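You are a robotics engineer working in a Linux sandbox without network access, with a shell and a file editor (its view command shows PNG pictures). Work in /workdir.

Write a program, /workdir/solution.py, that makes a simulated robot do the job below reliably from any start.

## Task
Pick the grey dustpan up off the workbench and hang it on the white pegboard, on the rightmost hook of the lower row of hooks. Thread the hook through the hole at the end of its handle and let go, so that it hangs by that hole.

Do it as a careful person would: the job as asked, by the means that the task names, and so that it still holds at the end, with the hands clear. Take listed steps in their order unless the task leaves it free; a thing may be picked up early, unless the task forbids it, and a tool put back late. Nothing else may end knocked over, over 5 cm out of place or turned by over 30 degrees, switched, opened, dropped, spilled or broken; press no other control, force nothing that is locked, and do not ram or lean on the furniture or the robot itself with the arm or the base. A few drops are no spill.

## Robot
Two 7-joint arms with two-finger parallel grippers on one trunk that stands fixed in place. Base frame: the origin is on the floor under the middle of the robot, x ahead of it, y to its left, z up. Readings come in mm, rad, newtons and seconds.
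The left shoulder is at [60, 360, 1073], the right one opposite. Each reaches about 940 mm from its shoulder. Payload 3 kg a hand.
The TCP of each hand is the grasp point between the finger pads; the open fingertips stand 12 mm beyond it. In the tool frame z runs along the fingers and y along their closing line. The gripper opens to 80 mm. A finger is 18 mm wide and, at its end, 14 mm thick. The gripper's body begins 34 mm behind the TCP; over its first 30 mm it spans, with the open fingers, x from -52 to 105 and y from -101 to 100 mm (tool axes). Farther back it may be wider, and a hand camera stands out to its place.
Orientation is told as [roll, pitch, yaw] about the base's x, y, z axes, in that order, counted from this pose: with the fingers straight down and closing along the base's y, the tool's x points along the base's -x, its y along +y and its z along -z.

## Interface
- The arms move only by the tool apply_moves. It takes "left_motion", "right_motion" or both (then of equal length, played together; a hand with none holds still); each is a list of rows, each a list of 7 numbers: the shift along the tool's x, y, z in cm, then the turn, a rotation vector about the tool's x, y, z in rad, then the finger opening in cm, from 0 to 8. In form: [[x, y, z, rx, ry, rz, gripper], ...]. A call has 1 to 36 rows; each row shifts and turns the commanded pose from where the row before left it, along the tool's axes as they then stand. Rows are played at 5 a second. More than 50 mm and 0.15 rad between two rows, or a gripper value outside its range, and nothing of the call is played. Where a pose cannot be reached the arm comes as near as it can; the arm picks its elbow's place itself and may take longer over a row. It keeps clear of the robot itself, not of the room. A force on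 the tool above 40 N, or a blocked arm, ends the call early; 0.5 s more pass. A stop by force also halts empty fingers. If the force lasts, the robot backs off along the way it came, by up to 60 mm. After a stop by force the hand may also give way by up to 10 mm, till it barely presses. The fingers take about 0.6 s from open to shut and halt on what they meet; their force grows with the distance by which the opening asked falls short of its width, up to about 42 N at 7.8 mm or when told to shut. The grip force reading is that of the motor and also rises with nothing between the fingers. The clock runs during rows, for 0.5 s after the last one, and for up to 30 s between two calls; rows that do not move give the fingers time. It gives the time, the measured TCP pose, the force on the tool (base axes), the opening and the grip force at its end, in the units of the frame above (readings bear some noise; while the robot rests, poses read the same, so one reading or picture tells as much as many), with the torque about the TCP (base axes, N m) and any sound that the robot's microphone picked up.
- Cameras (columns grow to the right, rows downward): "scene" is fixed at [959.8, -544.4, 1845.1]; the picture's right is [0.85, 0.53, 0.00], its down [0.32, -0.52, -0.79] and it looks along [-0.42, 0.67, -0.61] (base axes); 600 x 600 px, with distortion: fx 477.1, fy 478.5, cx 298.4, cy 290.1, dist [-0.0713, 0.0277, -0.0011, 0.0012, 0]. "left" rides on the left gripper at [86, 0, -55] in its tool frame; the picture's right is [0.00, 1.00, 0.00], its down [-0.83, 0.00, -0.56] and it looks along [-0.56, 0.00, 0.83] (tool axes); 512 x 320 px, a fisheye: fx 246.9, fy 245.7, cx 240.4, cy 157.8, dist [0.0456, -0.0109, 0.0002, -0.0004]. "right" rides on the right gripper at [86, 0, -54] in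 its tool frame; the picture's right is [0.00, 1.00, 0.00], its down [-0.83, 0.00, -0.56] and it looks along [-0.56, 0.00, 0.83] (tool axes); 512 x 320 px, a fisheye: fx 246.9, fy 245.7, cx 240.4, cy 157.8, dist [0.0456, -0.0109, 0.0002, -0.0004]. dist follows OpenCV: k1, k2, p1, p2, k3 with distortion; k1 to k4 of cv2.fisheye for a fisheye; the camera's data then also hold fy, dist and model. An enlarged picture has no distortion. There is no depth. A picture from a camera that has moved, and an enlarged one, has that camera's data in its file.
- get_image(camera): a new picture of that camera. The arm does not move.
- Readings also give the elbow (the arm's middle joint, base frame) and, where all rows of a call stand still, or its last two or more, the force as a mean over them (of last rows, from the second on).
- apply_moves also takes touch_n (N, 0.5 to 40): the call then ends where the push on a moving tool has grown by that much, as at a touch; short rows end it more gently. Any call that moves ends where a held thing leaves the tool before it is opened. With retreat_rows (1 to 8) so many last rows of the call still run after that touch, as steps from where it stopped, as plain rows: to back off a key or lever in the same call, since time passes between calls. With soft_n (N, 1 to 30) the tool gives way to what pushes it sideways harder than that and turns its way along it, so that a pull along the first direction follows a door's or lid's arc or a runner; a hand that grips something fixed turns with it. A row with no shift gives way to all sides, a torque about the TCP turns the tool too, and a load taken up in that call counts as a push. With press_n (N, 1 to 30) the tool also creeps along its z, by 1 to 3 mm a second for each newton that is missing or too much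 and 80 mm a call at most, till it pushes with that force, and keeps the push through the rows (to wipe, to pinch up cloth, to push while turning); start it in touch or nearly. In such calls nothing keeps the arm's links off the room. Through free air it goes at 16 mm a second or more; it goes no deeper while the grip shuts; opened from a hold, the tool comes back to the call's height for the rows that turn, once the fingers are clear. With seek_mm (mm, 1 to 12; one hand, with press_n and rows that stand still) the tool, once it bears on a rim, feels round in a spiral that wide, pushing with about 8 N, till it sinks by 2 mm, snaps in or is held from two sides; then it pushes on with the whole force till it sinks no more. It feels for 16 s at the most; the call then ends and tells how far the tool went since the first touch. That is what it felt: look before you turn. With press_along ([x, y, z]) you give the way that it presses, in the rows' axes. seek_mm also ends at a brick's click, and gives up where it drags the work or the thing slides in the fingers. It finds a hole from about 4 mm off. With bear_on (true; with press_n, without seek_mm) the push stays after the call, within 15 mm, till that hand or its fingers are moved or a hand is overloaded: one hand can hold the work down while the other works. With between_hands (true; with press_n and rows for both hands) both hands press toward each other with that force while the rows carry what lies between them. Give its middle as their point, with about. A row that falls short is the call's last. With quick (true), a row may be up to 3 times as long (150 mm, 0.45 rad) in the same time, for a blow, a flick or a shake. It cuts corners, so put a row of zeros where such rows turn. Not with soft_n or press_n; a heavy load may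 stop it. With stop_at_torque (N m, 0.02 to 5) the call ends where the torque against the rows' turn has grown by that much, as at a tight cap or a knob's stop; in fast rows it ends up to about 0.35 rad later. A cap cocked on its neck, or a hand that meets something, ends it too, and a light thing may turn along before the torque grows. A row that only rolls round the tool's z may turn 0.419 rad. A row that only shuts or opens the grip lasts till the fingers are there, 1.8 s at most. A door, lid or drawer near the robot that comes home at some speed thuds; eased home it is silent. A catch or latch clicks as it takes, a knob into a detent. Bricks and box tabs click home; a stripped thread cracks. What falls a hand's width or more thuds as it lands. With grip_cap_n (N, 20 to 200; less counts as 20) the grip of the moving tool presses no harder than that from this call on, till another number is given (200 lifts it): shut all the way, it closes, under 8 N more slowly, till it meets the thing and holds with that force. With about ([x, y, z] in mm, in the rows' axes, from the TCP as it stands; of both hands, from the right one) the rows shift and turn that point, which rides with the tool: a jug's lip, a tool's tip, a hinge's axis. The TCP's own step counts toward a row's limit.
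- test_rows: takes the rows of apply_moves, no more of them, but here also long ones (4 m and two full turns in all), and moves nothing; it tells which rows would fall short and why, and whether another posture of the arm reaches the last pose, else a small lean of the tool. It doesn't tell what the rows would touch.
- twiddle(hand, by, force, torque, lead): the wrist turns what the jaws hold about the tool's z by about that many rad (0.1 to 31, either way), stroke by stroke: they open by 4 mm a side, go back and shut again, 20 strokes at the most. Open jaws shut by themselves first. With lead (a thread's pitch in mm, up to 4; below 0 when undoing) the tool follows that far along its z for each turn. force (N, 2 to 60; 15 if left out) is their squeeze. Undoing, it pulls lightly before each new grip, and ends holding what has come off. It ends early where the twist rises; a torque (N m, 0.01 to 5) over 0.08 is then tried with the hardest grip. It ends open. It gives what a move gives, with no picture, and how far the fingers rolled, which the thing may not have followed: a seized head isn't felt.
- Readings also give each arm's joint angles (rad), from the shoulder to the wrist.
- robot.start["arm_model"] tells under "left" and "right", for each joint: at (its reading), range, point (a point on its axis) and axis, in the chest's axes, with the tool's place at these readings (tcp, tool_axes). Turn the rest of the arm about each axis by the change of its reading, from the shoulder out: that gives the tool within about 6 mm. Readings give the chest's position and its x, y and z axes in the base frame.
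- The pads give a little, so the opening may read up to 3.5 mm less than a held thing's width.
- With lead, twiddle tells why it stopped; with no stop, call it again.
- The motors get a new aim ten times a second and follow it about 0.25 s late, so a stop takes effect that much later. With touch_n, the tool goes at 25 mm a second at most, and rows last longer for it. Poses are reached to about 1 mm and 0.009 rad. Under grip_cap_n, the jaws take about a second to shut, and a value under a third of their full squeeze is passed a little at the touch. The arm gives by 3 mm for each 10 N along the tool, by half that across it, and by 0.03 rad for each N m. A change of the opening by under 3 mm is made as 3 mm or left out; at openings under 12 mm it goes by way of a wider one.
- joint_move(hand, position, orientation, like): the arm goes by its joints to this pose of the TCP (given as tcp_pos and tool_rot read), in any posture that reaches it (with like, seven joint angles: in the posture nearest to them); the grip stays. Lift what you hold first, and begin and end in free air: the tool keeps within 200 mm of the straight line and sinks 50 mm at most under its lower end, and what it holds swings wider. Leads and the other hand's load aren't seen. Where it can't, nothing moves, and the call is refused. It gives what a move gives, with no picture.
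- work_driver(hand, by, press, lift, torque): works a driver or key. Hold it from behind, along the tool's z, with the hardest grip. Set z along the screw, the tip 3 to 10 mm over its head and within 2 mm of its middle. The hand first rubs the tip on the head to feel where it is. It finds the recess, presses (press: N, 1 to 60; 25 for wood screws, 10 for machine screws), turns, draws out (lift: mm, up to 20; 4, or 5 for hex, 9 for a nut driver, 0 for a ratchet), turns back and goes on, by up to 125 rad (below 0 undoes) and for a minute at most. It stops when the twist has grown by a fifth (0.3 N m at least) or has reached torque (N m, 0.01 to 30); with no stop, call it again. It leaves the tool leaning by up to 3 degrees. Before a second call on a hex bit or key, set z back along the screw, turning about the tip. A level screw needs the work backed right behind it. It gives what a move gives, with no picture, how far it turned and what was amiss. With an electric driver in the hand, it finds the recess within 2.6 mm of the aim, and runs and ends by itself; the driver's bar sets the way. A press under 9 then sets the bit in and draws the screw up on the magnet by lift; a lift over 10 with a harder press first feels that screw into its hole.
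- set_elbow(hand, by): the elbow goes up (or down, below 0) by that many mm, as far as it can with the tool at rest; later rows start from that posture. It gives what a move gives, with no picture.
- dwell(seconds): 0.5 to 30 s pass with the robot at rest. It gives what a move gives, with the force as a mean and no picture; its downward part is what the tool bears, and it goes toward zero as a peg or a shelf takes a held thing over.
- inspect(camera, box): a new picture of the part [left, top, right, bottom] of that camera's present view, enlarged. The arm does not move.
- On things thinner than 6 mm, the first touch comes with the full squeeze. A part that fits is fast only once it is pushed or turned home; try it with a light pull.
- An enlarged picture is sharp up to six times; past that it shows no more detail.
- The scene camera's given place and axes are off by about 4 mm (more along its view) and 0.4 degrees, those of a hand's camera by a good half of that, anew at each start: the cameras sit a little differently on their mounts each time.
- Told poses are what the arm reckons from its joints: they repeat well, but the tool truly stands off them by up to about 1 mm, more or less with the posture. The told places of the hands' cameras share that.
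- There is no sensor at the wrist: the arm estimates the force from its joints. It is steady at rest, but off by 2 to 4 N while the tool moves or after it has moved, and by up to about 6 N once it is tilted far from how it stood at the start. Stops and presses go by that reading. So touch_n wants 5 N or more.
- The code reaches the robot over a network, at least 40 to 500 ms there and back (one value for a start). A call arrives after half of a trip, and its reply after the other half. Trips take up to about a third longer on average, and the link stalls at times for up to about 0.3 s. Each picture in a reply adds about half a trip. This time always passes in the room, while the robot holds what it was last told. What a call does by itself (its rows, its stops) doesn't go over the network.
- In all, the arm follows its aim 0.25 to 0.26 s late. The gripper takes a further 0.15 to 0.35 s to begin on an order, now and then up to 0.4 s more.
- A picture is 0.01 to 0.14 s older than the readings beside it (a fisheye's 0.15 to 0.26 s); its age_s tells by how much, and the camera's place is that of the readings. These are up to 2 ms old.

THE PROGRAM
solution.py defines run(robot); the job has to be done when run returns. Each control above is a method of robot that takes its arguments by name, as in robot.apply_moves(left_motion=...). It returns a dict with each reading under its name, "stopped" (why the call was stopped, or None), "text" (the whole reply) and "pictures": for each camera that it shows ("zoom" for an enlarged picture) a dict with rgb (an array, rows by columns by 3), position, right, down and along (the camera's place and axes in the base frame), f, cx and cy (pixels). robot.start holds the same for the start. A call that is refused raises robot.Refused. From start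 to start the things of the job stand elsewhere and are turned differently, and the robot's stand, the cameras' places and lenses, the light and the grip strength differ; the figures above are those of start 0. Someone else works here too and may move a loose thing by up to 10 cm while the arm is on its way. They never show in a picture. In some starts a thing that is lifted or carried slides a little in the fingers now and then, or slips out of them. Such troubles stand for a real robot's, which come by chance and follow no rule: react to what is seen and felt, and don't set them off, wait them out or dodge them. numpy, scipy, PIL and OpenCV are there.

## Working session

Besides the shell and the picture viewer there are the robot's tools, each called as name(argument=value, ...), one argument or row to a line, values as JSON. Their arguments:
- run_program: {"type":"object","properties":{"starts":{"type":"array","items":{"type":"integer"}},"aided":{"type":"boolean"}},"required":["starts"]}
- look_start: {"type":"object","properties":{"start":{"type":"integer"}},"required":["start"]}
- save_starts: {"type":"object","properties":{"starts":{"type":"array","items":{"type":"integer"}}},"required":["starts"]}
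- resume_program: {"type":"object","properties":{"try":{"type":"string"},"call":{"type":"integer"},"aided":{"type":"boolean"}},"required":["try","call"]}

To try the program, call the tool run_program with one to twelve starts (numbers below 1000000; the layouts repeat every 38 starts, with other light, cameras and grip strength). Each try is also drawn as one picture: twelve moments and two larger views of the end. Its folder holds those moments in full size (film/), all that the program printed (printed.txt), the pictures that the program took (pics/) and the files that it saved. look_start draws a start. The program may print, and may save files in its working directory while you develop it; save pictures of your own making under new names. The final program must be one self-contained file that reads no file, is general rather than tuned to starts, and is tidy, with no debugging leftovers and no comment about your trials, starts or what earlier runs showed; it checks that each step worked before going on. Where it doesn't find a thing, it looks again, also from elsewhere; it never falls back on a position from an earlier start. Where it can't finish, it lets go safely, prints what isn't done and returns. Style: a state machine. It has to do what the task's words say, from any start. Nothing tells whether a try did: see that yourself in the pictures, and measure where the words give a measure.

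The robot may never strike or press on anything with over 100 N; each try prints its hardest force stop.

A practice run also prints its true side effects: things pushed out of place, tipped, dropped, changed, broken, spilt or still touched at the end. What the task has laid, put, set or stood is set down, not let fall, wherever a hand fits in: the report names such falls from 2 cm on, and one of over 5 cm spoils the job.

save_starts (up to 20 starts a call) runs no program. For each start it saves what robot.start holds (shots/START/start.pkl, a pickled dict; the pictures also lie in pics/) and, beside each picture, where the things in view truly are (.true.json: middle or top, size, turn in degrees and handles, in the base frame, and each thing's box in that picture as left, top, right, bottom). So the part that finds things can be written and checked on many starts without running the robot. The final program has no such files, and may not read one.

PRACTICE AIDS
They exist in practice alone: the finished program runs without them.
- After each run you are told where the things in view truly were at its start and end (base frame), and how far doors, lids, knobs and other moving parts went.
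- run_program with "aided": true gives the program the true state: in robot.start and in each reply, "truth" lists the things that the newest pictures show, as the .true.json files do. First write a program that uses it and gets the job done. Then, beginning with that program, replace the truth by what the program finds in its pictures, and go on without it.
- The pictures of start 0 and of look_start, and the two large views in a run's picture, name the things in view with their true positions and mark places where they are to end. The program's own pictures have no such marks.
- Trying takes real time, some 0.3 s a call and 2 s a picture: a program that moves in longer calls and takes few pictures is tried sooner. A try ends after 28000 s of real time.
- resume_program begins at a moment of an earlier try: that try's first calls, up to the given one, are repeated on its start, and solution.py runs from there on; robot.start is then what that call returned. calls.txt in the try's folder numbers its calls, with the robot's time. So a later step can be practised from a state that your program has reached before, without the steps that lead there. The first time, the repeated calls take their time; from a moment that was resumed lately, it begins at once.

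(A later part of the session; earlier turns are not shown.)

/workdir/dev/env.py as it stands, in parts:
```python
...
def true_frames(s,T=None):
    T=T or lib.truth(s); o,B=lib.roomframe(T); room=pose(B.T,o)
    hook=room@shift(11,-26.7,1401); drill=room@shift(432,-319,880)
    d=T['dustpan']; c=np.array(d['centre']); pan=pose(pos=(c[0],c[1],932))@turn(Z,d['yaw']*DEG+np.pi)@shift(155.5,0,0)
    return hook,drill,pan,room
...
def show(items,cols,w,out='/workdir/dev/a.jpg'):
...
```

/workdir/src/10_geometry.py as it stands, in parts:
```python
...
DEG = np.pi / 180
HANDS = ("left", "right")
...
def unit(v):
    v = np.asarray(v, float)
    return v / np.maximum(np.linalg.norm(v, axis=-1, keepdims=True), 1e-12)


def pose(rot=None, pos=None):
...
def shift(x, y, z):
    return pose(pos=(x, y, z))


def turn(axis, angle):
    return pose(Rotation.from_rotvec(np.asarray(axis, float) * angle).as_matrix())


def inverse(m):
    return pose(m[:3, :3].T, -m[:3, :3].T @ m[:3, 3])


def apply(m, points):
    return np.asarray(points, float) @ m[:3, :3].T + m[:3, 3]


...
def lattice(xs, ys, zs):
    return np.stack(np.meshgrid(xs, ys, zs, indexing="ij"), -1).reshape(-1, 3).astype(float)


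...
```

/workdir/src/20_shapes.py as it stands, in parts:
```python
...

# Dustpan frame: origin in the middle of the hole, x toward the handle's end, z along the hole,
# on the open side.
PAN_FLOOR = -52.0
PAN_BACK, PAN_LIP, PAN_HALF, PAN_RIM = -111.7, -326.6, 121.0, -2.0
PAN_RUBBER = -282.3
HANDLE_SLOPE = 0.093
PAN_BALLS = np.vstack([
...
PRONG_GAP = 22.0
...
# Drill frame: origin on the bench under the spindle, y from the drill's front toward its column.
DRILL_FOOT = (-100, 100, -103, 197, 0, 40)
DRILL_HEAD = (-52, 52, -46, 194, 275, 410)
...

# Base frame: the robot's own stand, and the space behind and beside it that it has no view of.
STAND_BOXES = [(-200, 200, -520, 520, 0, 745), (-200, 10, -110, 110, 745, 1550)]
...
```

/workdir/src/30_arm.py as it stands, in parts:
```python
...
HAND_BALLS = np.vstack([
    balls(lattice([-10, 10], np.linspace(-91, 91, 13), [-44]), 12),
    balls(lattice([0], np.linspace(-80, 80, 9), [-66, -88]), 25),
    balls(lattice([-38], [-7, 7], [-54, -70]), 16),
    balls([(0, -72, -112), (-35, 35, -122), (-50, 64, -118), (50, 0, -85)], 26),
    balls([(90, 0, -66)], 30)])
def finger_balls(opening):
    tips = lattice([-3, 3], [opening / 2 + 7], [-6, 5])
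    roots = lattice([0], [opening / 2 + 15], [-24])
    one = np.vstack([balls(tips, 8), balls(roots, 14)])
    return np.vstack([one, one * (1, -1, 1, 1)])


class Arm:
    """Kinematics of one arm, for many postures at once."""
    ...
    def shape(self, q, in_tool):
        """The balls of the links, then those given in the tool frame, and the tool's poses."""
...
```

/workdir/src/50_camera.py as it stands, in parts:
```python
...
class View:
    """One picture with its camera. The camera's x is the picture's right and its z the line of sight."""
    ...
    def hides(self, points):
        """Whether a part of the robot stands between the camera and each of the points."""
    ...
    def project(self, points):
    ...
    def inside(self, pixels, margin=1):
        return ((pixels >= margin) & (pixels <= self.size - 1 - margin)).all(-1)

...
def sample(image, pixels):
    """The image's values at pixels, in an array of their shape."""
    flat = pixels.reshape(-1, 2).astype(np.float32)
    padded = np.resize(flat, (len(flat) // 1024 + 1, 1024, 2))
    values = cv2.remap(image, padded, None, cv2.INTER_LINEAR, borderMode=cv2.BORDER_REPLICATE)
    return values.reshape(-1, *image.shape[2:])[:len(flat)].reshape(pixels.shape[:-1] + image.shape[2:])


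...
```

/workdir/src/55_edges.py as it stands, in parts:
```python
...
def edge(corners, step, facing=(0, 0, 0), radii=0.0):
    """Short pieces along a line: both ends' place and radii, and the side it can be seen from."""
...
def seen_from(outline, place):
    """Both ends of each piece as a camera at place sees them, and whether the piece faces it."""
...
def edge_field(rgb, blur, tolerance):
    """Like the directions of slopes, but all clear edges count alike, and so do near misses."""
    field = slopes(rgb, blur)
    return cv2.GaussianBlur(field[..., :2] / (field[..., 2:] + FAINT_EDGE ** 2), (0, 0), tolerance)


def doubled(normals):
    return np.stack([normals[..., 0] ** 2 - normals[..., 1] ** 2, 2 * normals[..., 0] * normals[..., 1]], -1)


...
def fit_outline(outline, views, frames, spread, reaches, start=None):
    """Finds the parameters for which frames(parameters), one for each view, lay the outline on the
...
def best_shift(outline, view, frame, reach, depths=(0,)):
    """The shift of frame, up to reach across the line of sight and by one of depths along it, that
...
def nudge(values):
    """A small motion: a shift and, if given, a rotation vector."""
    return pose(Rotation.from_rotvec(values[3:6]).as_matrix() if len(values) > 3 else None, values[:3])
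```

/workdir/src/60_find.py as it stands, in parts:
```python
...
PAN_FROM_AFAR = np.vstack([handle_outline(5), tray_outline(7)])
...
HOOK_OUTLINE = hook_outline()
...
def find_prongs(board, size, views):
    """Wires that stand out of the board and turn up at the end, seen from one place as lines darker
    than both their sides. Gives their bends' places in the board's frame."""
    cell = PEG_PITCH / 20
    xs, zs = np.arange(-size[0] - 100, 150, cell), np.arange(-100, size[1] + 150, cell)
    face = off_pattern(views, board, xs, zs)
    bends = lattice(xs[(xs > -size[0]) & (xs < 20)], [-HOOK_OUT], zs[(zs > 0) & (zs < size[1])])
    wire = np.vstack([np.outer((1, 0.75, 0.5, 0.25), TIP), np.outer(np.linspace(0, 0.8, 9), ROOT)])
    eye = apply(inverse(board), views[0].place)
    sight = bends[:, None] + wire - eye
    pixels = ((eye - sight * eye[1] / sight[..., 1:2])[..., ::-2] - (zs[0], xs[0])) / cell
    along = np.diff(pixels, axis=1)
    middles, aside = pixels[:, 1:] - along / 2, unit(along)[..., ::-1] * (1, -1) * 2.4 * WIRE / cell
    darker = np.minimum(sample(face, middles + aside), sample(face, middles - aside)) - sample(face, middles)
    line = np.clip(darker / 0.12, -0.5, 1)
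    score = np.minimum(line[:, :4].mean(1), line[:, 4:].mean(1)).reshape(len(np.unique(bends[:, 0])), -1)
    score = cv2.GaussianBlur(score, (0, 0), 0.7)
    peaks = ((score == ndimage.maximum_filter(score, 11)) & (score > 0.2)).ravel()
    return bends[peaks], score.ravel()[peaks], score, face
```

View /workdir/dev/a.jpg

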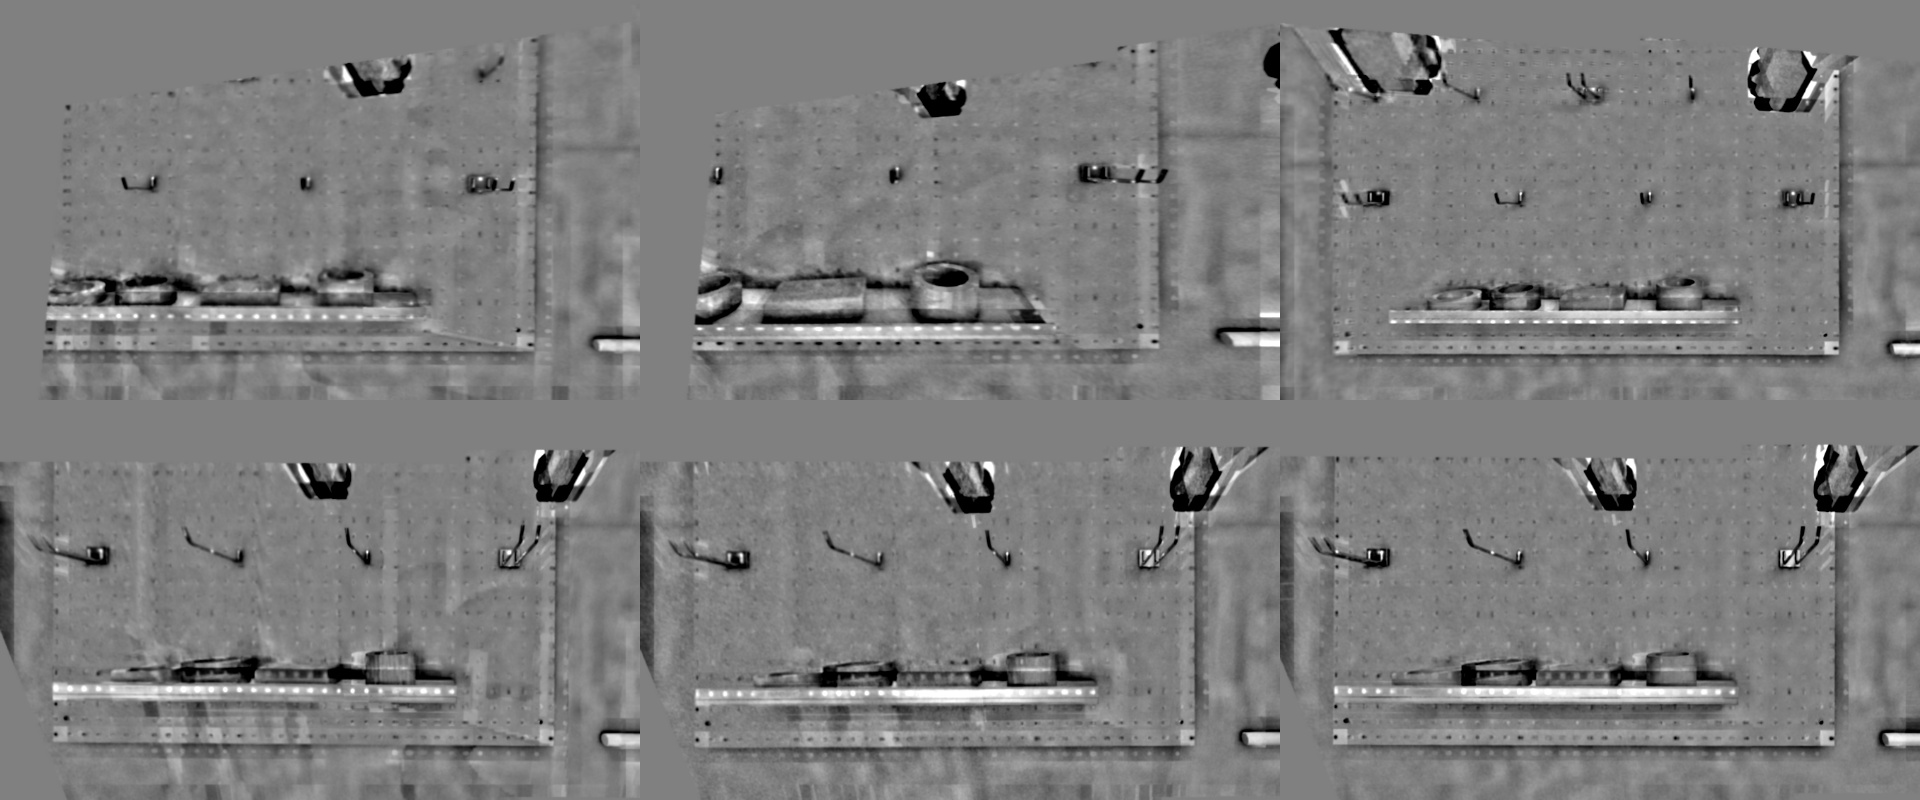

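```bash
cd /workdir && python - <<'E'
s=open('src/60_find.py').read()
s=s.replace('''    peaks = ((score == ndimage.maximum_filter(score, 11)) & (score > 0.2)).ravel()
    return bends[peaks], score.ravel()[peaks], score, face
''','''    return bends[((score == ndimage.maximum_filter(score, 11)) & (score > 0.48)).ravel()]


def last_of_lowest_row(prongs):
    """The rightmost prong of the lowest row, a row being two hooks or more at one height."""
    for height in np.sort(prongs[:, 2]):
        row = prongs[np.abs(prongs[:, 2] - height) < 20]
        if np.ptp(row[:, 0]) > 4 * PRONG_GAP:
            return row[row[:, 0].argmax()]
    return None


def fit_hook(hook, views):
    """The hook's frame and the error of the camera's mount, from close views, or None."""
    shifts = np.array([best_shift(HOOK_OUTLINE, view, hook, 14, (-8, -4, 0, 4, 8)) for view in views])

    def frames(values):
        moved = hook @ shift(*values[:3]) @ turn(Z, values[3])
        return [pose(pos=own) @ view.pose @ inverse(nudge(values[4:10])) @ inverse(view.pose) @ moved
                for view, own in zip(views, values[10:].reshape(-1, 3))]

    spread = np.array([20, 20, 20, 0.02] + [2] * 3 + [0.004] * 3 + [0.5] * 3 * len(views))
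    sights = [np.eye(3) - 0.8 * np.outer(view.pose[:3, 2], view.pose[:3, 2]) for view in views]

    def misses(values):
        return np.concatenate([values / spread] + [3 * sight @ (frame[:3, 3] - hook[:3, 3] - moved)
                                                   for frame, moved, sight in zip(frames(values), shifts, sights)])

    start = optimize.least_squares(misses, np.zeros(len(spread)), x_scale=spread).x
    values, shares = fit_outline(HOOK_OUTLINE, views, frames, spread, (1.2, 1, 0.8, 0.6, 0.5, 0.4, 0.4), start)
    if shares.min() < 0.4 or np.abs(values / spread).max() > 4:
        print("hook", shares, values)  # DEV
        return None
    print("hook", shares, values)  # DEV
    return hook @ shift(*values[:3]) @ turn(Z, values[3]), nudge(values[4:10])


# ------------------------------------------------------------------ finding the bench drill

def on_bench(x, y, yaw, height=0.0):
    return shift(x, y, BENCH_TOP + height) @ turn(Z, yaw)


def find_drill(views):
    """The drill's frame, from where the pictures show its green paint, or None."""
    rng = np.random.default_rng(0)
    origins, rays, painted = [], [], []
    for view in views:
        red, green, blue = np.moveaxis(cv2.GaussianBlur(view.rgb, (0, 0), 0.8) + 3, 2, 0)
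        paint = ndimage.binary_opening((green > 1.2 * red) & (green > 1.07 * blue), iterations=2)
        if paint.sum() < 150:
            continue
        pixels = np.argwhere(ndimage.distance_transform_edt(~paint) < 25)[:, ::-1]
        pixels = pixels[rng.integers(len(pixels), size=int(np.clip(paint.sum(), 0, 3000)))]
        own = view.rays(pixels)
        free = ~view.hides(view.place + 600 * own)
        origins.append(np.tile(view.place, (free.sum(), 1)))
        rays.append(own[free])
        painted.append(paint[pixels[free, 1], pixels[free, 0]])
    if not rays:
        return None
    order = rng.permutation(sum(map(len, rays)))
    origins, rays, painted = (np.concatenate(part)[order] for part in (origins, rays, painted))
    boxes = np.array(DRILL_BOXES[:DRILL_SOLID], np.float32).reshape(-1, 3, 2)

    def agreement(places, count):
        """For each place (x, y, yaw), the overlap of the paint with what would show there."""
        cos, sin = np.cos(places[:, 2:]), np.sin(places[:, 2:])
        x, y = origins[:count, 0] - places[:, :1], origins[:count, 1] - places[:, 1:2]
        dx, dy, dz = rays[:count].T
        starts = cos * x + sin * y, cos * y - sin * x, origins[None, :count, 2] - BENCH_TOP
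        heads = cos * dx + sin * dy, cos * dy - sin * dx, dz[None]
        enter, leave = 0, np.inf
        for axis in range(3):
            low, high = ((boxes[:, axis, end, None, None] - starts[axis].astype(np.float32))
                         / (heads[axis] + 1e-9).astype(np.float32) for end in (0, 1))
            enter, leave = np.maximum(enter, np.minimum(low, high)), np.minimum(leave, np.maximum(low, high))
        hit = np.where(enter < leave, enter, np.inf)
        shows = hit[:2].min(0) < hit[2:].min(0)
        return (shows & painted[:count]).sum(1) / (shows | painted[:count]).sum(1)

    places = lattice(np.arange(200, 1300, 50), np.arange(-1000, 1000, 50), np.arange(0, 360, 30) * DEG)
    places = places[np.argsort(-agreement(places, 250))[:40]]
    for spread, count, keep in ((25, 400, 20), (16, 700, 10), (10, 1500, 6), (6, 3000, 4), (3, 6000, 3), (2, 6000, 3)):
        places = np.vstack([places, np.repeat(places, 20, 0) + rng.normal(size=(20 * len(places), 3)) * (spread, spread, spread / 130)])
        scores = agreement(places, count)
        places = places[np.argsort(-scores)[:keep]]
    print("drill", scores.max())  # DEV
    return on_bench(*places[0]) if scores.max() > 0.45 else None


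# ------------------------------------------------------------------ finding the dustpan

def pan_guesses(views, count):
    """Likely frames of a dustpan that lies on the bench: where its edges, level by level, match the
    pictures as seen from straight above."""
    cell, corner, size = 4.0, np.array([0.0, -900.0]), (288, 432)
    xs, ys = (corner[i] + np.arange(2 * size[i]) * cell / 2 - cell / 4 for i in (0, 1))
    levels = np.array([PAN_FLOOR + 2, -25, -4])
    spectra = []
    for level in levels:
        points = lattice(xs, ys, [BENCH_TOP - PAN_FLOOR + level]).reshape(len(xs), len(ys), 3)
        total = 0
        for view in views:
            pixels = view.project(points)
            field = edge_field(sample(view.rgb, pixels), 1.0, 1.5) * view.inside(pixels, 3)[..., None]
            total = total + cv2.resize(field, size[::-1], interpolation=cv2.INTER_AREA)
        spectra.append(np.fft.fft2(-total[..., 0] + 1j * total[..., 1]))
    ends = seen_from(PAN_FROM_AFAR[~PAN_FROM_AFAR[:, 12:].any(1)], 1e4 * Z)[0] + PAN_MIDDLE
    level_of = np.abs(ends[:, 0, 2:] - levels).argmin(1)
    yaws = np.arange(0, 360, 3) * DEG
    scores = []
    for yaw in yaws:
        turned = apply(turn(Z, yaw), ends)[..., :2]
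        cells = np.round(turned.mean(1) / cell).astype(int)
        normals = doubled(unit(turned[:, 1] - turned[:, 0])) @ (-1, -1j)
        stencils = np.zeros((len(levels), *size), np.complex64)
        np.add.at(stencils, (level_of, cells[:, 0], cells[:, 1]), normals)
        scores.append(np.fft.ifft2((spectra * np.fft.fft2(stencils).conj()).sum(0)).real)
    scores = np.array(scores)
    peaks = np.argwhere(scores == ndimage.maximum_filter(scores, (5, 7, 7), mode="wrap"))
    peaks = peaks[np.argsort(-scores[tuple(peaks.T)])[:count]]
    return [on_bench(*(corner + cell * peak[1:]), yaws[peak[0]], -PAN_FLOOR) @ pose(pos=PAN_MIDDLE) for peak in peaks]


def looks_like_pan(view, pan):
    """Whether the tray is grey and the rubber lip darker than it."""
    colours = []
    for xs in ((-190, -225, -260), (-297, -312)):
        points = apply(pan, lattice(xs, np.linspace(-80, 80, 7), [PAN_FLOOR + 3]))
        points = points[view.shows(points) & ~view.hides(points)]
        if len(points) < 5:
            return False
        colours.append(np.median(sample(view.rgb, view.project(points)), 0))
    tray, lip = colours
    return np.ptp(tray) < 0.3 * tray.max() and lip.sum() < 0.85 * tray.sum()


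def fit_lying_pan(pan, views, outline, reaches):
    """Refines the frame of a dustpan that lies flat. Gives it and the share of its outline that is met."""
    def frames(values):
        return [pan @ shift(*values[:3]) @ turn(Z, values[3])] * len(views)

    values, shares = fit_outline(outline, views, frames, (15, 15, 3, 0.1), reaches)
    return frames(values)[0], shares


def find_pan(views):
    found = [fit_lying_pan(guess, views, PAN_FROM_AFAR, (5, 4, 3, 2, 2)) for guess in pan_guesses(views, 6)]
    found = [(pan, shares) for pan, shares in found if any(looks_like_pan(view, pan) for view in views)]
    print([s for _, s in found])  # DEV
    if not found:
        return None
    pan, shares = max(found, key=lambda pair: pair[1].sum())
    return pan if shares.max() > 0.45 else None
''')
open('src/60_find.py','w').write(s)
s=open('src/20_shapes.py').read()
s=s.replace("PAN_RUBBER = -282.3","PAN_RUBBER = -282.3\nPAN_MIDDLE = np.array([160.0, 0, 0])")
s=s.replace("# Dustpan frame","BENCH_TOP = 880.0\n\n# Dustpan frame")
i=s.index("DRILL_FOOT ="); j=s.index("# Base frame: the robot's own")
s=s[:i]+'''# The green foot and head come first, then the other solid parts, then the room that small parts take.
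DRILL_BOXES = [(-100, 100, -103, 197, 0, 40), (-52, 52, -46, 194, 275, 410), (-96, 96, -92, 120, 40, 66),
               (-96, 96, 76, 98, 66, 96), (-26, 26, 120, 172, 40, 275), (-60, 60, -56, 282, 405, 468),
               (-54, 54, 180, 282, 275, 410), (-20, 20, -20, 20, 115, 275), (-20, 20, 130, 180, 468, 492),
               (-40, -5, -64, -46, 300, 340), (52, 95, -10, 62, 315, 400), (65, 105, -62, 10, 375, 450),
               (70, 112, -122, -55, 435, 500)]
DRILL_SOLID = 7

'''+s[j:]
open('src/20_shapes.py','w').write(s)
E
cat >> dev/env.py <<'E'
def start_views(s):
    st=lib.start(s); cov={}
    for h in HANDS:
        c,r,_=Arm(st,h).shape(np.array(st[h+'_joint angles']),np.vstack([HAND_BALLS[:-1],finger_balls(80)])); cov[h]=np.c_[c[0],r]
    cov=np.vstack(list(cov.values()))
    return [View(st['pictures'][c],cov) for c in('scene','left','right')]
def err(a,b):
    r=inverse(a)@b; return np.r_[r[:3,3],np.degrees(np.arctan2(r[1,0],r[0,0]))]
E
cat > dev/t17.py <<'E'
from env import *
import io,contextlib
from multiprocessing import Pool
cv2.setNumThreads(1)
def f(s):
    vs=start_views(s); hook,drill,pan,room=true_frames(s); b=io.StringIO()
    with contextlib.redirect_stdout(b):
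        t=time.time(); d=find_drill(vs); t1=time.time(); p=find_pan(vs)
    return f"{s} drill {None if d is None else err(drill,d)} pan {None if p is None else err(pan,p)} {t1-t:.1f} {time.time()-t1:.1f} "+b.getvalue().replace('\n',' ').replace('array','')[:120]
with Pool(2) as P:
    for l in P.imap(f,range(38)): print(l)
E
cd dev; OMP_NUM_THREADS=1 OPENBLAS_NUM_THREADS=1 python t17.py
```

```text
0 drill None pan [ 1.95 -4.35 -5.07  0.37] 1.5 3.6 drill 0.3424971363115693 [([0.13, 0.51, 0.71]), ([0.27, 0.25, 0.38]), ([0.33, 0.43, 0.21])] 
1 drill [-4.99  0.29  0.    6.32] pan [-0.31  2.65  3.58 -0.33] 1.6 3.2 drill 0.5834683954619124 [([0.27, 0.71, 0.62]), ([0.23, 0.35, 0.45]), ([0.35, 0.39, 0.24]), ([0.28, 0.15, 0.33])] 
2 drill [ 34.38 119.18   0.   171.88] pan [-0.81 -3.07  0.61 -0.42] 1.8 3.5 drill 0.5778688524590164 [([0.3 , 0.56, 0.65]), ([0.27, 0.37, 0.3 ]), ([0.18, 0.48, 0.59])] 
3 drill [ 4.72 -1.06  0.   -0.25] pan [-2.03  1.17 -2.69 -0.84] 1.7 3.9 drill 0.5637254901960784 [([0.26, 0.69, 0.36]), ([0.13, 0.2 , 0.16]), ([0.04, 0.39, 0.37]), ([0.03, 0.32, 0.31])] 
4 drill [4.83 0.1  0.   0.61] pan [ 1.93 -2.5  -2.1  -0.58] 1.3 3.7 drill 0.5185185185185185 [([0.5 , 0.72, 0.77]), ([0.24, 0.35, 0.48]), ([0.27, 0.36, 0.31]), ([0.28, 0.31, 0.3 ]), ([0.29
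5 drill [-4.18  3.44  0.    3.26] pan [-1.84 -5.35  0.85 -0.57] 1.4 3.8 drill 0.5307042253521127 [([0.35, 0.72, 0.67]), ([0.29, 0.27, 0.36]), ([0.2 , 0.42, 0.27]), ([0.21, 0.41, 0.28])] 
6 drill [-0.35 -5.27  0.    4.53] pan [ 1.54 -2.08 -5.61 -0.39] 1.5 3.6 drill 0.5825486503452605 [([0.29, 0.7 , 0.7 ]), ([0.18, 0.39, 0.29]), ([0.38, 0.3 , 0.06])] 
7 drill [-15.52   5.29   0.     1.05] pan [-3.11  4.95  1.64  0.91] 1.1 3.8 drill 0.46138743455497383 [([0.57, 0.64, 0.55]), ([0.3 , 0.41, 0.36]), ([0.33, 0.42, 0.31]), ([0.26, 0.31, 0.35])] 
8 drill None pan [ 4.64 -4.39 -2.02 -0.02] 1.3 3.0 drill 0.37289915966386555 [([0.17, 0.7 , 0.76]), ([0.32, 0.34, 0.28]), ([0.23, 0.41, 0.38])] 
9 drill None pan [-2.29  2.82  2.4  -0.25] 1.3 3.6 drill 0.43664717348927873 [([0.63, 0.72, 0.57]), ([0.34, 0.4 , 0.33]), ([0.3 , 0.28, 0.35]), ([0.19, 0.41, 0.33])] 
10 drill [ 4.39  4.87  0.   -1.63] pan [ 1.74 -4.17  4.8  -0.24] 1.4 3.0 drill 0.5142624286878565 [([0.68, 0.43, 0.69]), ([0.38, 0.35, 0.4 ]), ([0.23, 0.38, 0.3 ]), ([0.36, 0.25, 0.36])] 
11 drill [-1.1  -2.48  0.    4.48] pan [-4.85  5.95 -0.77  0.08] 1.0 3.0 drill 0.5856019358741682 [([0.66, 0.66, 0.16]), ([0.27, 0.36, 0.31]), ([0.36, 0.2 , 0.29]), ([0.25, 0.32, 0.28])] 
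12 drill [   6.76  117.16    0.   -174.68] pan [-0.26 -0.69 -1.9  -0.7 ] 1.2 3.0 drill 0.4662790697674419 [([0.44, 0.64, 0.76]), ([0.27, 0.33, 0.27]), ([0.27, 0.33, 0.26])] 
13 drill [2.26 0.19 0.   4.57] pan [ 0.41 -1.3  -6.06 -0.36] 1.0 2.9 drill 0.5768545994065282 [([0.46, 0.62, 0.62]), ([0.26, 0.42, 0.36]), ([0.2 , 0.26, 0.35])] 
14 drill [2.34 0.74 0.   1.49] pan [ 1.78 -2.35 -0.34 -0.24] 1.2 3.0 drill 0.5579969340827797 [([0.47, 0.64, 0.63]), ([0.32, 0.33, 0.25]), ([0.25, 0.25, 0.29])] 
15 drill [5.22 9.01 0.   2.09] pan [-1.48 -2.29  3.77  0.05] 1.1 2.8 drill 0.5574746873138773 [([0.32, 0.61, 0.75]), ([0.21, 0.33, 0.45]), ([0.21, 0.42, 0.4 ]), ([0.21, 0.29, 0.29]), ([0.17
16 drill [ 0.59 -0.72  0.    0.53] pan [ 3.27  1.73  2.09 -0.04] 1.2 2.8 drill 0.6288343558282209 [([0.63, 0.7 , 0.47]), ([0.45, 0.41, 0.32]), ([0.34, 0.34, 0.25])] 
17 drill [-3.55 -1.65  0.    0.96] pan [ 4.26 -3.52  0.25 -0.45] 1.2 2.9 drill 0.4830205540661305 [([0.2 , 0.68, 0.52]), ([0.3 , 0.41, 0.34]), ([0.25, 0.29, 0.19])] 
18 drill None pan [ 0.1  -1.43 -5.09 -0.29] 1.3 2.9 drill 0.44028950542822676 [([0.61, 0.71, 0.75]), ([0.27, 0.36, 0.3 ]), ([0.22, 0.35, 0.53])] 
19 drill None pan [-1.85 -0.49 -2.73 -0.05] 1.1 2.9 drill 0.3270509977827051 [([0.62, 0.73, 0.55]), ([0.44, 0.42, 0.31]), ([0.31, 0.39, 0.32]), ([0.24, 0.26, 0.28])] 
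20 drill None pan [-1.64 -5.36 -4.03 -1.1 ] 1.3 3.2 drill 0.4279411764705882 [([0.6 , 0.54, 0.67]), ([0.38, 0.33, 0.44]), ([0.18, 0.3 , 0.39])] 
21 drill None pan [ 2.32  1.53  1.74 -0.26] 1.3 2.8 drill 0.2981157469717362 [([0.39, 0.58, 0.58]), ([0.32, 0.39, 0.13]), ([0.22, 0.35, 0.3 ])] 
22 drill [-1.05 -7.1   0.    0.76] pan [6.2  3.32 6.05 0.01] 1.2 3.2 drill 0.5230283911671925 [([0.58, 0.67, 0.72]), ([0.35, 0.34, 0.34]), ([0.29, 0.32, 0.34]), ([0.3 , 0.26, 0.21])] 
23 drill [ 1.84  4.68  0.   -0.24] pan [-1.62 -2.    2.42 -0.48] 1.1 3.4 drill 0.5646661031276415 [([0.55, 0.69, 0.71]), ([0.29, 0.34, 0.28])] 
24 drill None pan [-2.46  5.21  2.4   0.26] 1.4 3.3 drill 0.443666899930021 [([0.58, 0.69, 0.6 ]), ([0.33, 0.28, 0.33]), ([0.3 , 0.23, 0.31])] 
25 drill [ 4.8  -0.23  0.   -0.63] pan [ 1.22  1.36 -0.65  0.36] 1.4 3.9 drill 0.6303405572755418 [([0.64, 0.72, 0.49]), ([0.41, 0.4 , 0.35]), ([0.26, 0.31, 0.31]), ([0.33, 0.25, 0.3 ]), ([0.3 
26 drill None pan [ 4.42 -3.18  3.65  0.2 ] 1.3 3.0 drill 0.4262734584450402 [([0.7 , 0.7 , 0.55]), ([0.23, 0.53, 0.27]), ([0.27, 0.13, 0.29]), ([0.27, 0.45, 0.25]), ([0.31
27 drill [13.38  6.97  0.   -1.15] pan [ 0.39 -5.   -0.88 -0.51] 1.0 3.1 drill 0.45090180360721444 [([0.41, 0.7 , 0.49]), ([0.34, 0.41, 0.28]), ([0.39, 0.4 , 0.37]), ([0.31, 0.3 , 0.22]), ([0.2
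28 drill [ 7.21  7.96  0.   -5.66] pan [-3.47  2.36  5.33 -0.71] 1.4 3.1 drill 0.5370370370370371 [([0.47, 0.62, 0.7 ]), ([0.35, 0.34, 0.28]), ([0.2 , 0.34, 0.23]), ([0.18, 0.32, 0.33])] 
29 drill None pan [ 1.62 -3.81 -2.08 -0.47] 1.0 4.1 drill 0.34069400630914826 [([0.66, 0.74, 0.7 ]), ([0.28, 0.39, 0.35])] 
30 drill [ 4.15 -9.92  0.    0.86] pan [ 3.84 -4.65 -2.06 -0.59] 1.4 2.9 drill 0.5089094796863863 [([0.59, 0.64, 0.37]), ([0.24, 0.37, 0.25]), ([0.2 , 0.46, 0.33]), ([0.3 , 0.29, 0.29])] 
31 drill [  5.89 -10.2    0.     3.04] pan [-0.47 -3.34 -5.28 -0.51] 1.0 2.9 drill 0.5251196172248804 [([0.5 , 0.73, 0.61]), ([0.37, 0.42, 0.24]), ([0.31, 0.4 , 0.34]), ([0.22, 0.31, 0.34]), ([0.3 
32 drill [-2.69  6.87  0.   -0.03] pan [-2.74 -8.   -1.38 -0.16] 1.4 3.0 drill 0.5454545454545454 [([0.39, 0.66, 0.43]), ([0.33, 0.35, 0.15]), ([0.16, 0.36, 0.24]), ([0.32, 0.21, 0.2 ])] 
33 drill None pan [ 0.44  1.43 -0.49  0.02] 0.9 3.4 drill 0.351875808538163 [([0.31, 0.71, 0.6 ]), ([0.31, 0.2 , 0.27]), ([0.22, 0.24, 0.4 ])] 
34 drill [-2.39  4.16  0.    3.63] pan [ 1.21  0.15 -1.58  0.34] 1.2 2.8 drill 0.5132693393562959 [([0.68, 0.69, 0.77]), ([0.27, 0.42, 0.42]), ([0.33, 0.21, 0.31])] 
35 drill [-0.98 -5.7   0.    3.18] pan [-0.56  0.28 -2.23  0.3 ] 0.8 2.8 drill 0.690694626474443 [([0.71, 0.63, 0.46]), ([0.29, 0.47, 0.36]), ([0.4 , 0.26, 0.34]), ([0.26, 0.24, 0.33])] 
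36 drill [-5.34  1.24  0.   -3.8 ] pan [-1.43 -9.21 -2.5  -1.39] 1.2 3.3 drill 0.5076574021554169 [([0.64, 0.55, 0.49]), ([0.37, 0.17, 0.22]), ([0.22, 0.2 , 0.23]), ([0.33, 0.35, 0.29])] 
37 drill [-19.66  -7.49   0.    -3.59] pan [ 8.24 -3.68  4.94 -0.36] 1.0 2.8 drill 0.5020785219399538 [([0.1 , 0.35, 0.7 ]), ([0.34, 0.23, 0.35]), ([0.28, 0.17, 0.2 ]), ([0.31, 0.14, 0.2 ]), ([0.17
```

```bash
cd /workdir/dev && cat > t18.py <<'E'
from env import *
items=[]
def boxedges(b):
    c=lattice(b[:2],b[2:4],b[4:]); return np.vstack([edge([c[i],c[j]],12) for i in range(8) for j in range(i) if (c[i]!=c[j]).sum()==1])
for s in(0,21,8,2):
    drill=true_frames(s)[1]
    for v in start_views(s):
        r,g,b=np.moveaxis(cv2.GaussianBlur(v.rgb,(0,0),.8)+3,2,0); p=ndimage.binary_opening((g>1.2*r)&(g>1.07*b),iterations=2)
        v.rgb=v.rgb*1.4; v.rgb[p&~ndimage.binary_erosion(p)]=(255,255,0)
        if v.size[0]==600: v.rgb=v.rgb[225:]; v.size=np.array([600,375]); v.centre=v.centre-(0,225)
        items.append((v,(np.vstack([boxedges(b) for b in DRILL_BOXES[:2]]),drill),str(s)))
show(items,3,620)
E
python t18.py
```

```text
(no output)
```

View /workdir/dev/a.jpg

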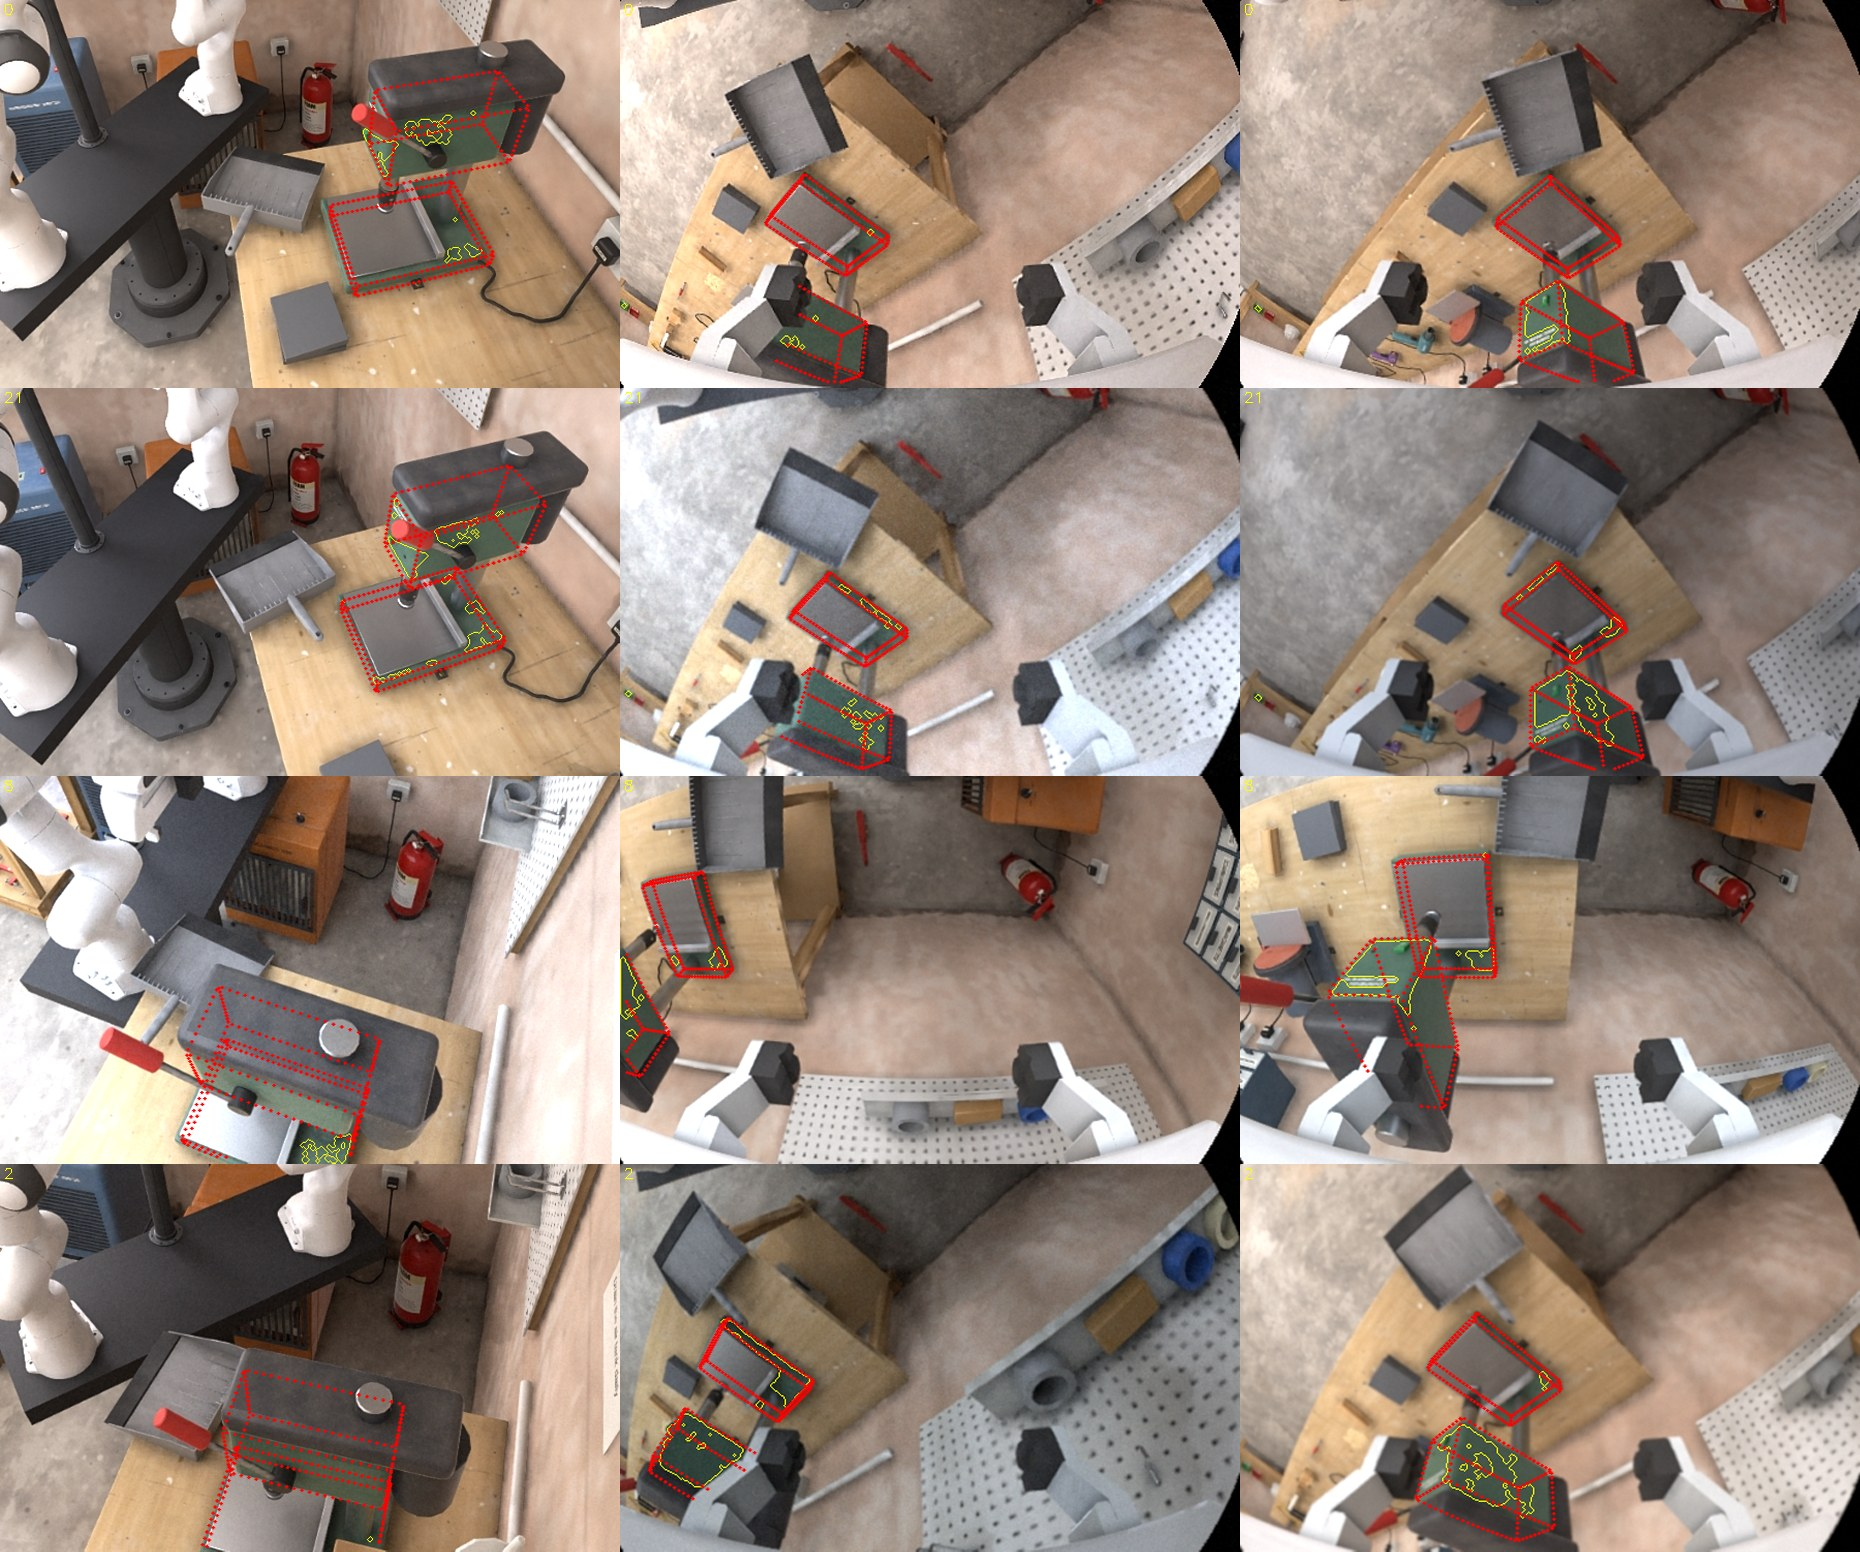

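```bash
cd /workdir/dev && cat > t19.py <<'E'
from env import *
B=np.array(DRILL_BOXES[:DRILL_SOLID],float).reshape(-1,3,2)
def label(v,drill,B=B):
    px=lattice(np.arange(0,v.size[0],2),np.arange(0,v.size[1],2),[0])[:,:2]; r=v.rays(px); ok=~v.hides(v.place+600*r)
    o=apply(inverse(drill),v.place); d=r@drill[:3,:3]
    t=(B[:,None]-o[:,None])/d[None,:,:,None]; en=t.min(3).max(2); le=t.max(3).min(2); hit=np.where((en<le)&(en>0),en,np.inf)
    return px.astype(int)[ok],np.where(np.isfinite(hit.min(0)),hit.argmin(0),-1)[ok]
if __name__=='__main__':
  R=[];D=[]
  for s in range(38):
    drill=true_frames(s)[1]
    for v in start_views(s):
        px,l=label(v,drill); im=np.log(cv2.GaussianBlur(v.rgb,(0,0),1)+3); c=im[px[:,1],px[:,0]]; ch=np.c_[c[:,1]-c[:,0],c[:,1]-c[:,2]]
        g=(l==0)|(l==1); grey=(l==2)|(l==5)
        if g.sum()>100 and grey.sum()>50: R.append(np.r_[np.median(ch[g],0),np.median(ch[grey],0),np.median(ch,0)]); D.append((ch,g,l))
  R=np.array(R); print(np.percentile(R,[0,5,25,50,75,95,100],axis=0))
  for name,f in (('min',lambda c:np.minimum(c[:,0],c[:,1])),('mix',lambda c:np.minimum(.7*c[:,0]+.3*c[:,1],np.minimum(c[:,0]+.04,c[:,1]+.02))),('mix2',lambda c:np.minimum(.6*c[:,0]+.4*c[:,1],np.minimum(c[:,0]+.06,c[:,1]+.02)))):
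    for th in(.02,.04,.06,.08):
        io=np.array([((f(c)>th)&g).sum()/((f(c)>th)|g).sum() for c,g,l in D]); print(name,th,np.percentile(io,[0,5,25,50,75]))
E
python t19.py
```

```text
[[-0.24  0.02 -0.26 -0.07 -0.2  -0.03]
 [-0.19  0.05 -0.2  -0.03 -0.14  0.02]
 [-0.15  0.09 -0.16  0.04 -0.11  0.06]
 [-0.1   0.12 -0.11  0.08 -0.09  0.08]
 [ 0.12  0.15 -0.05  0.11 -0.06  0.1 ]
 [ 0.2   0.2   0.    0.18 -0.03  0.14]
 [ 0.25  0.27  0.05  0.19  0.02  0.18]]
min 0.02 [0.   0.   0.   0.01 0.47]
min 0.04 [0.   0.   0.   0.01 0.47]
min 0.06 [0.   0.   0.   0.01 0.46]
min 0.08 [0.   0.   0.   0.01 0.4 ]
mix 0.02 [0.   0.   0.   0.01 0.45]
mix 0.04 [0.   0.   0.   0.01 0.48]
mix 0.06 [0.   0.   0.   0.01 0.48]
mix 0.08 [0.   0.   0.   0.01 0.46]
mix2 0.02 [0.   0.   0.   0.01 0.45]
mix2 0.04 [0.   0.   0.   0.01 0.47]
mix2 0.06 [0.   0.   0.   0.01 0.48]
mix2 0.08 [0.   0.   0.   0.01 0.47]
```

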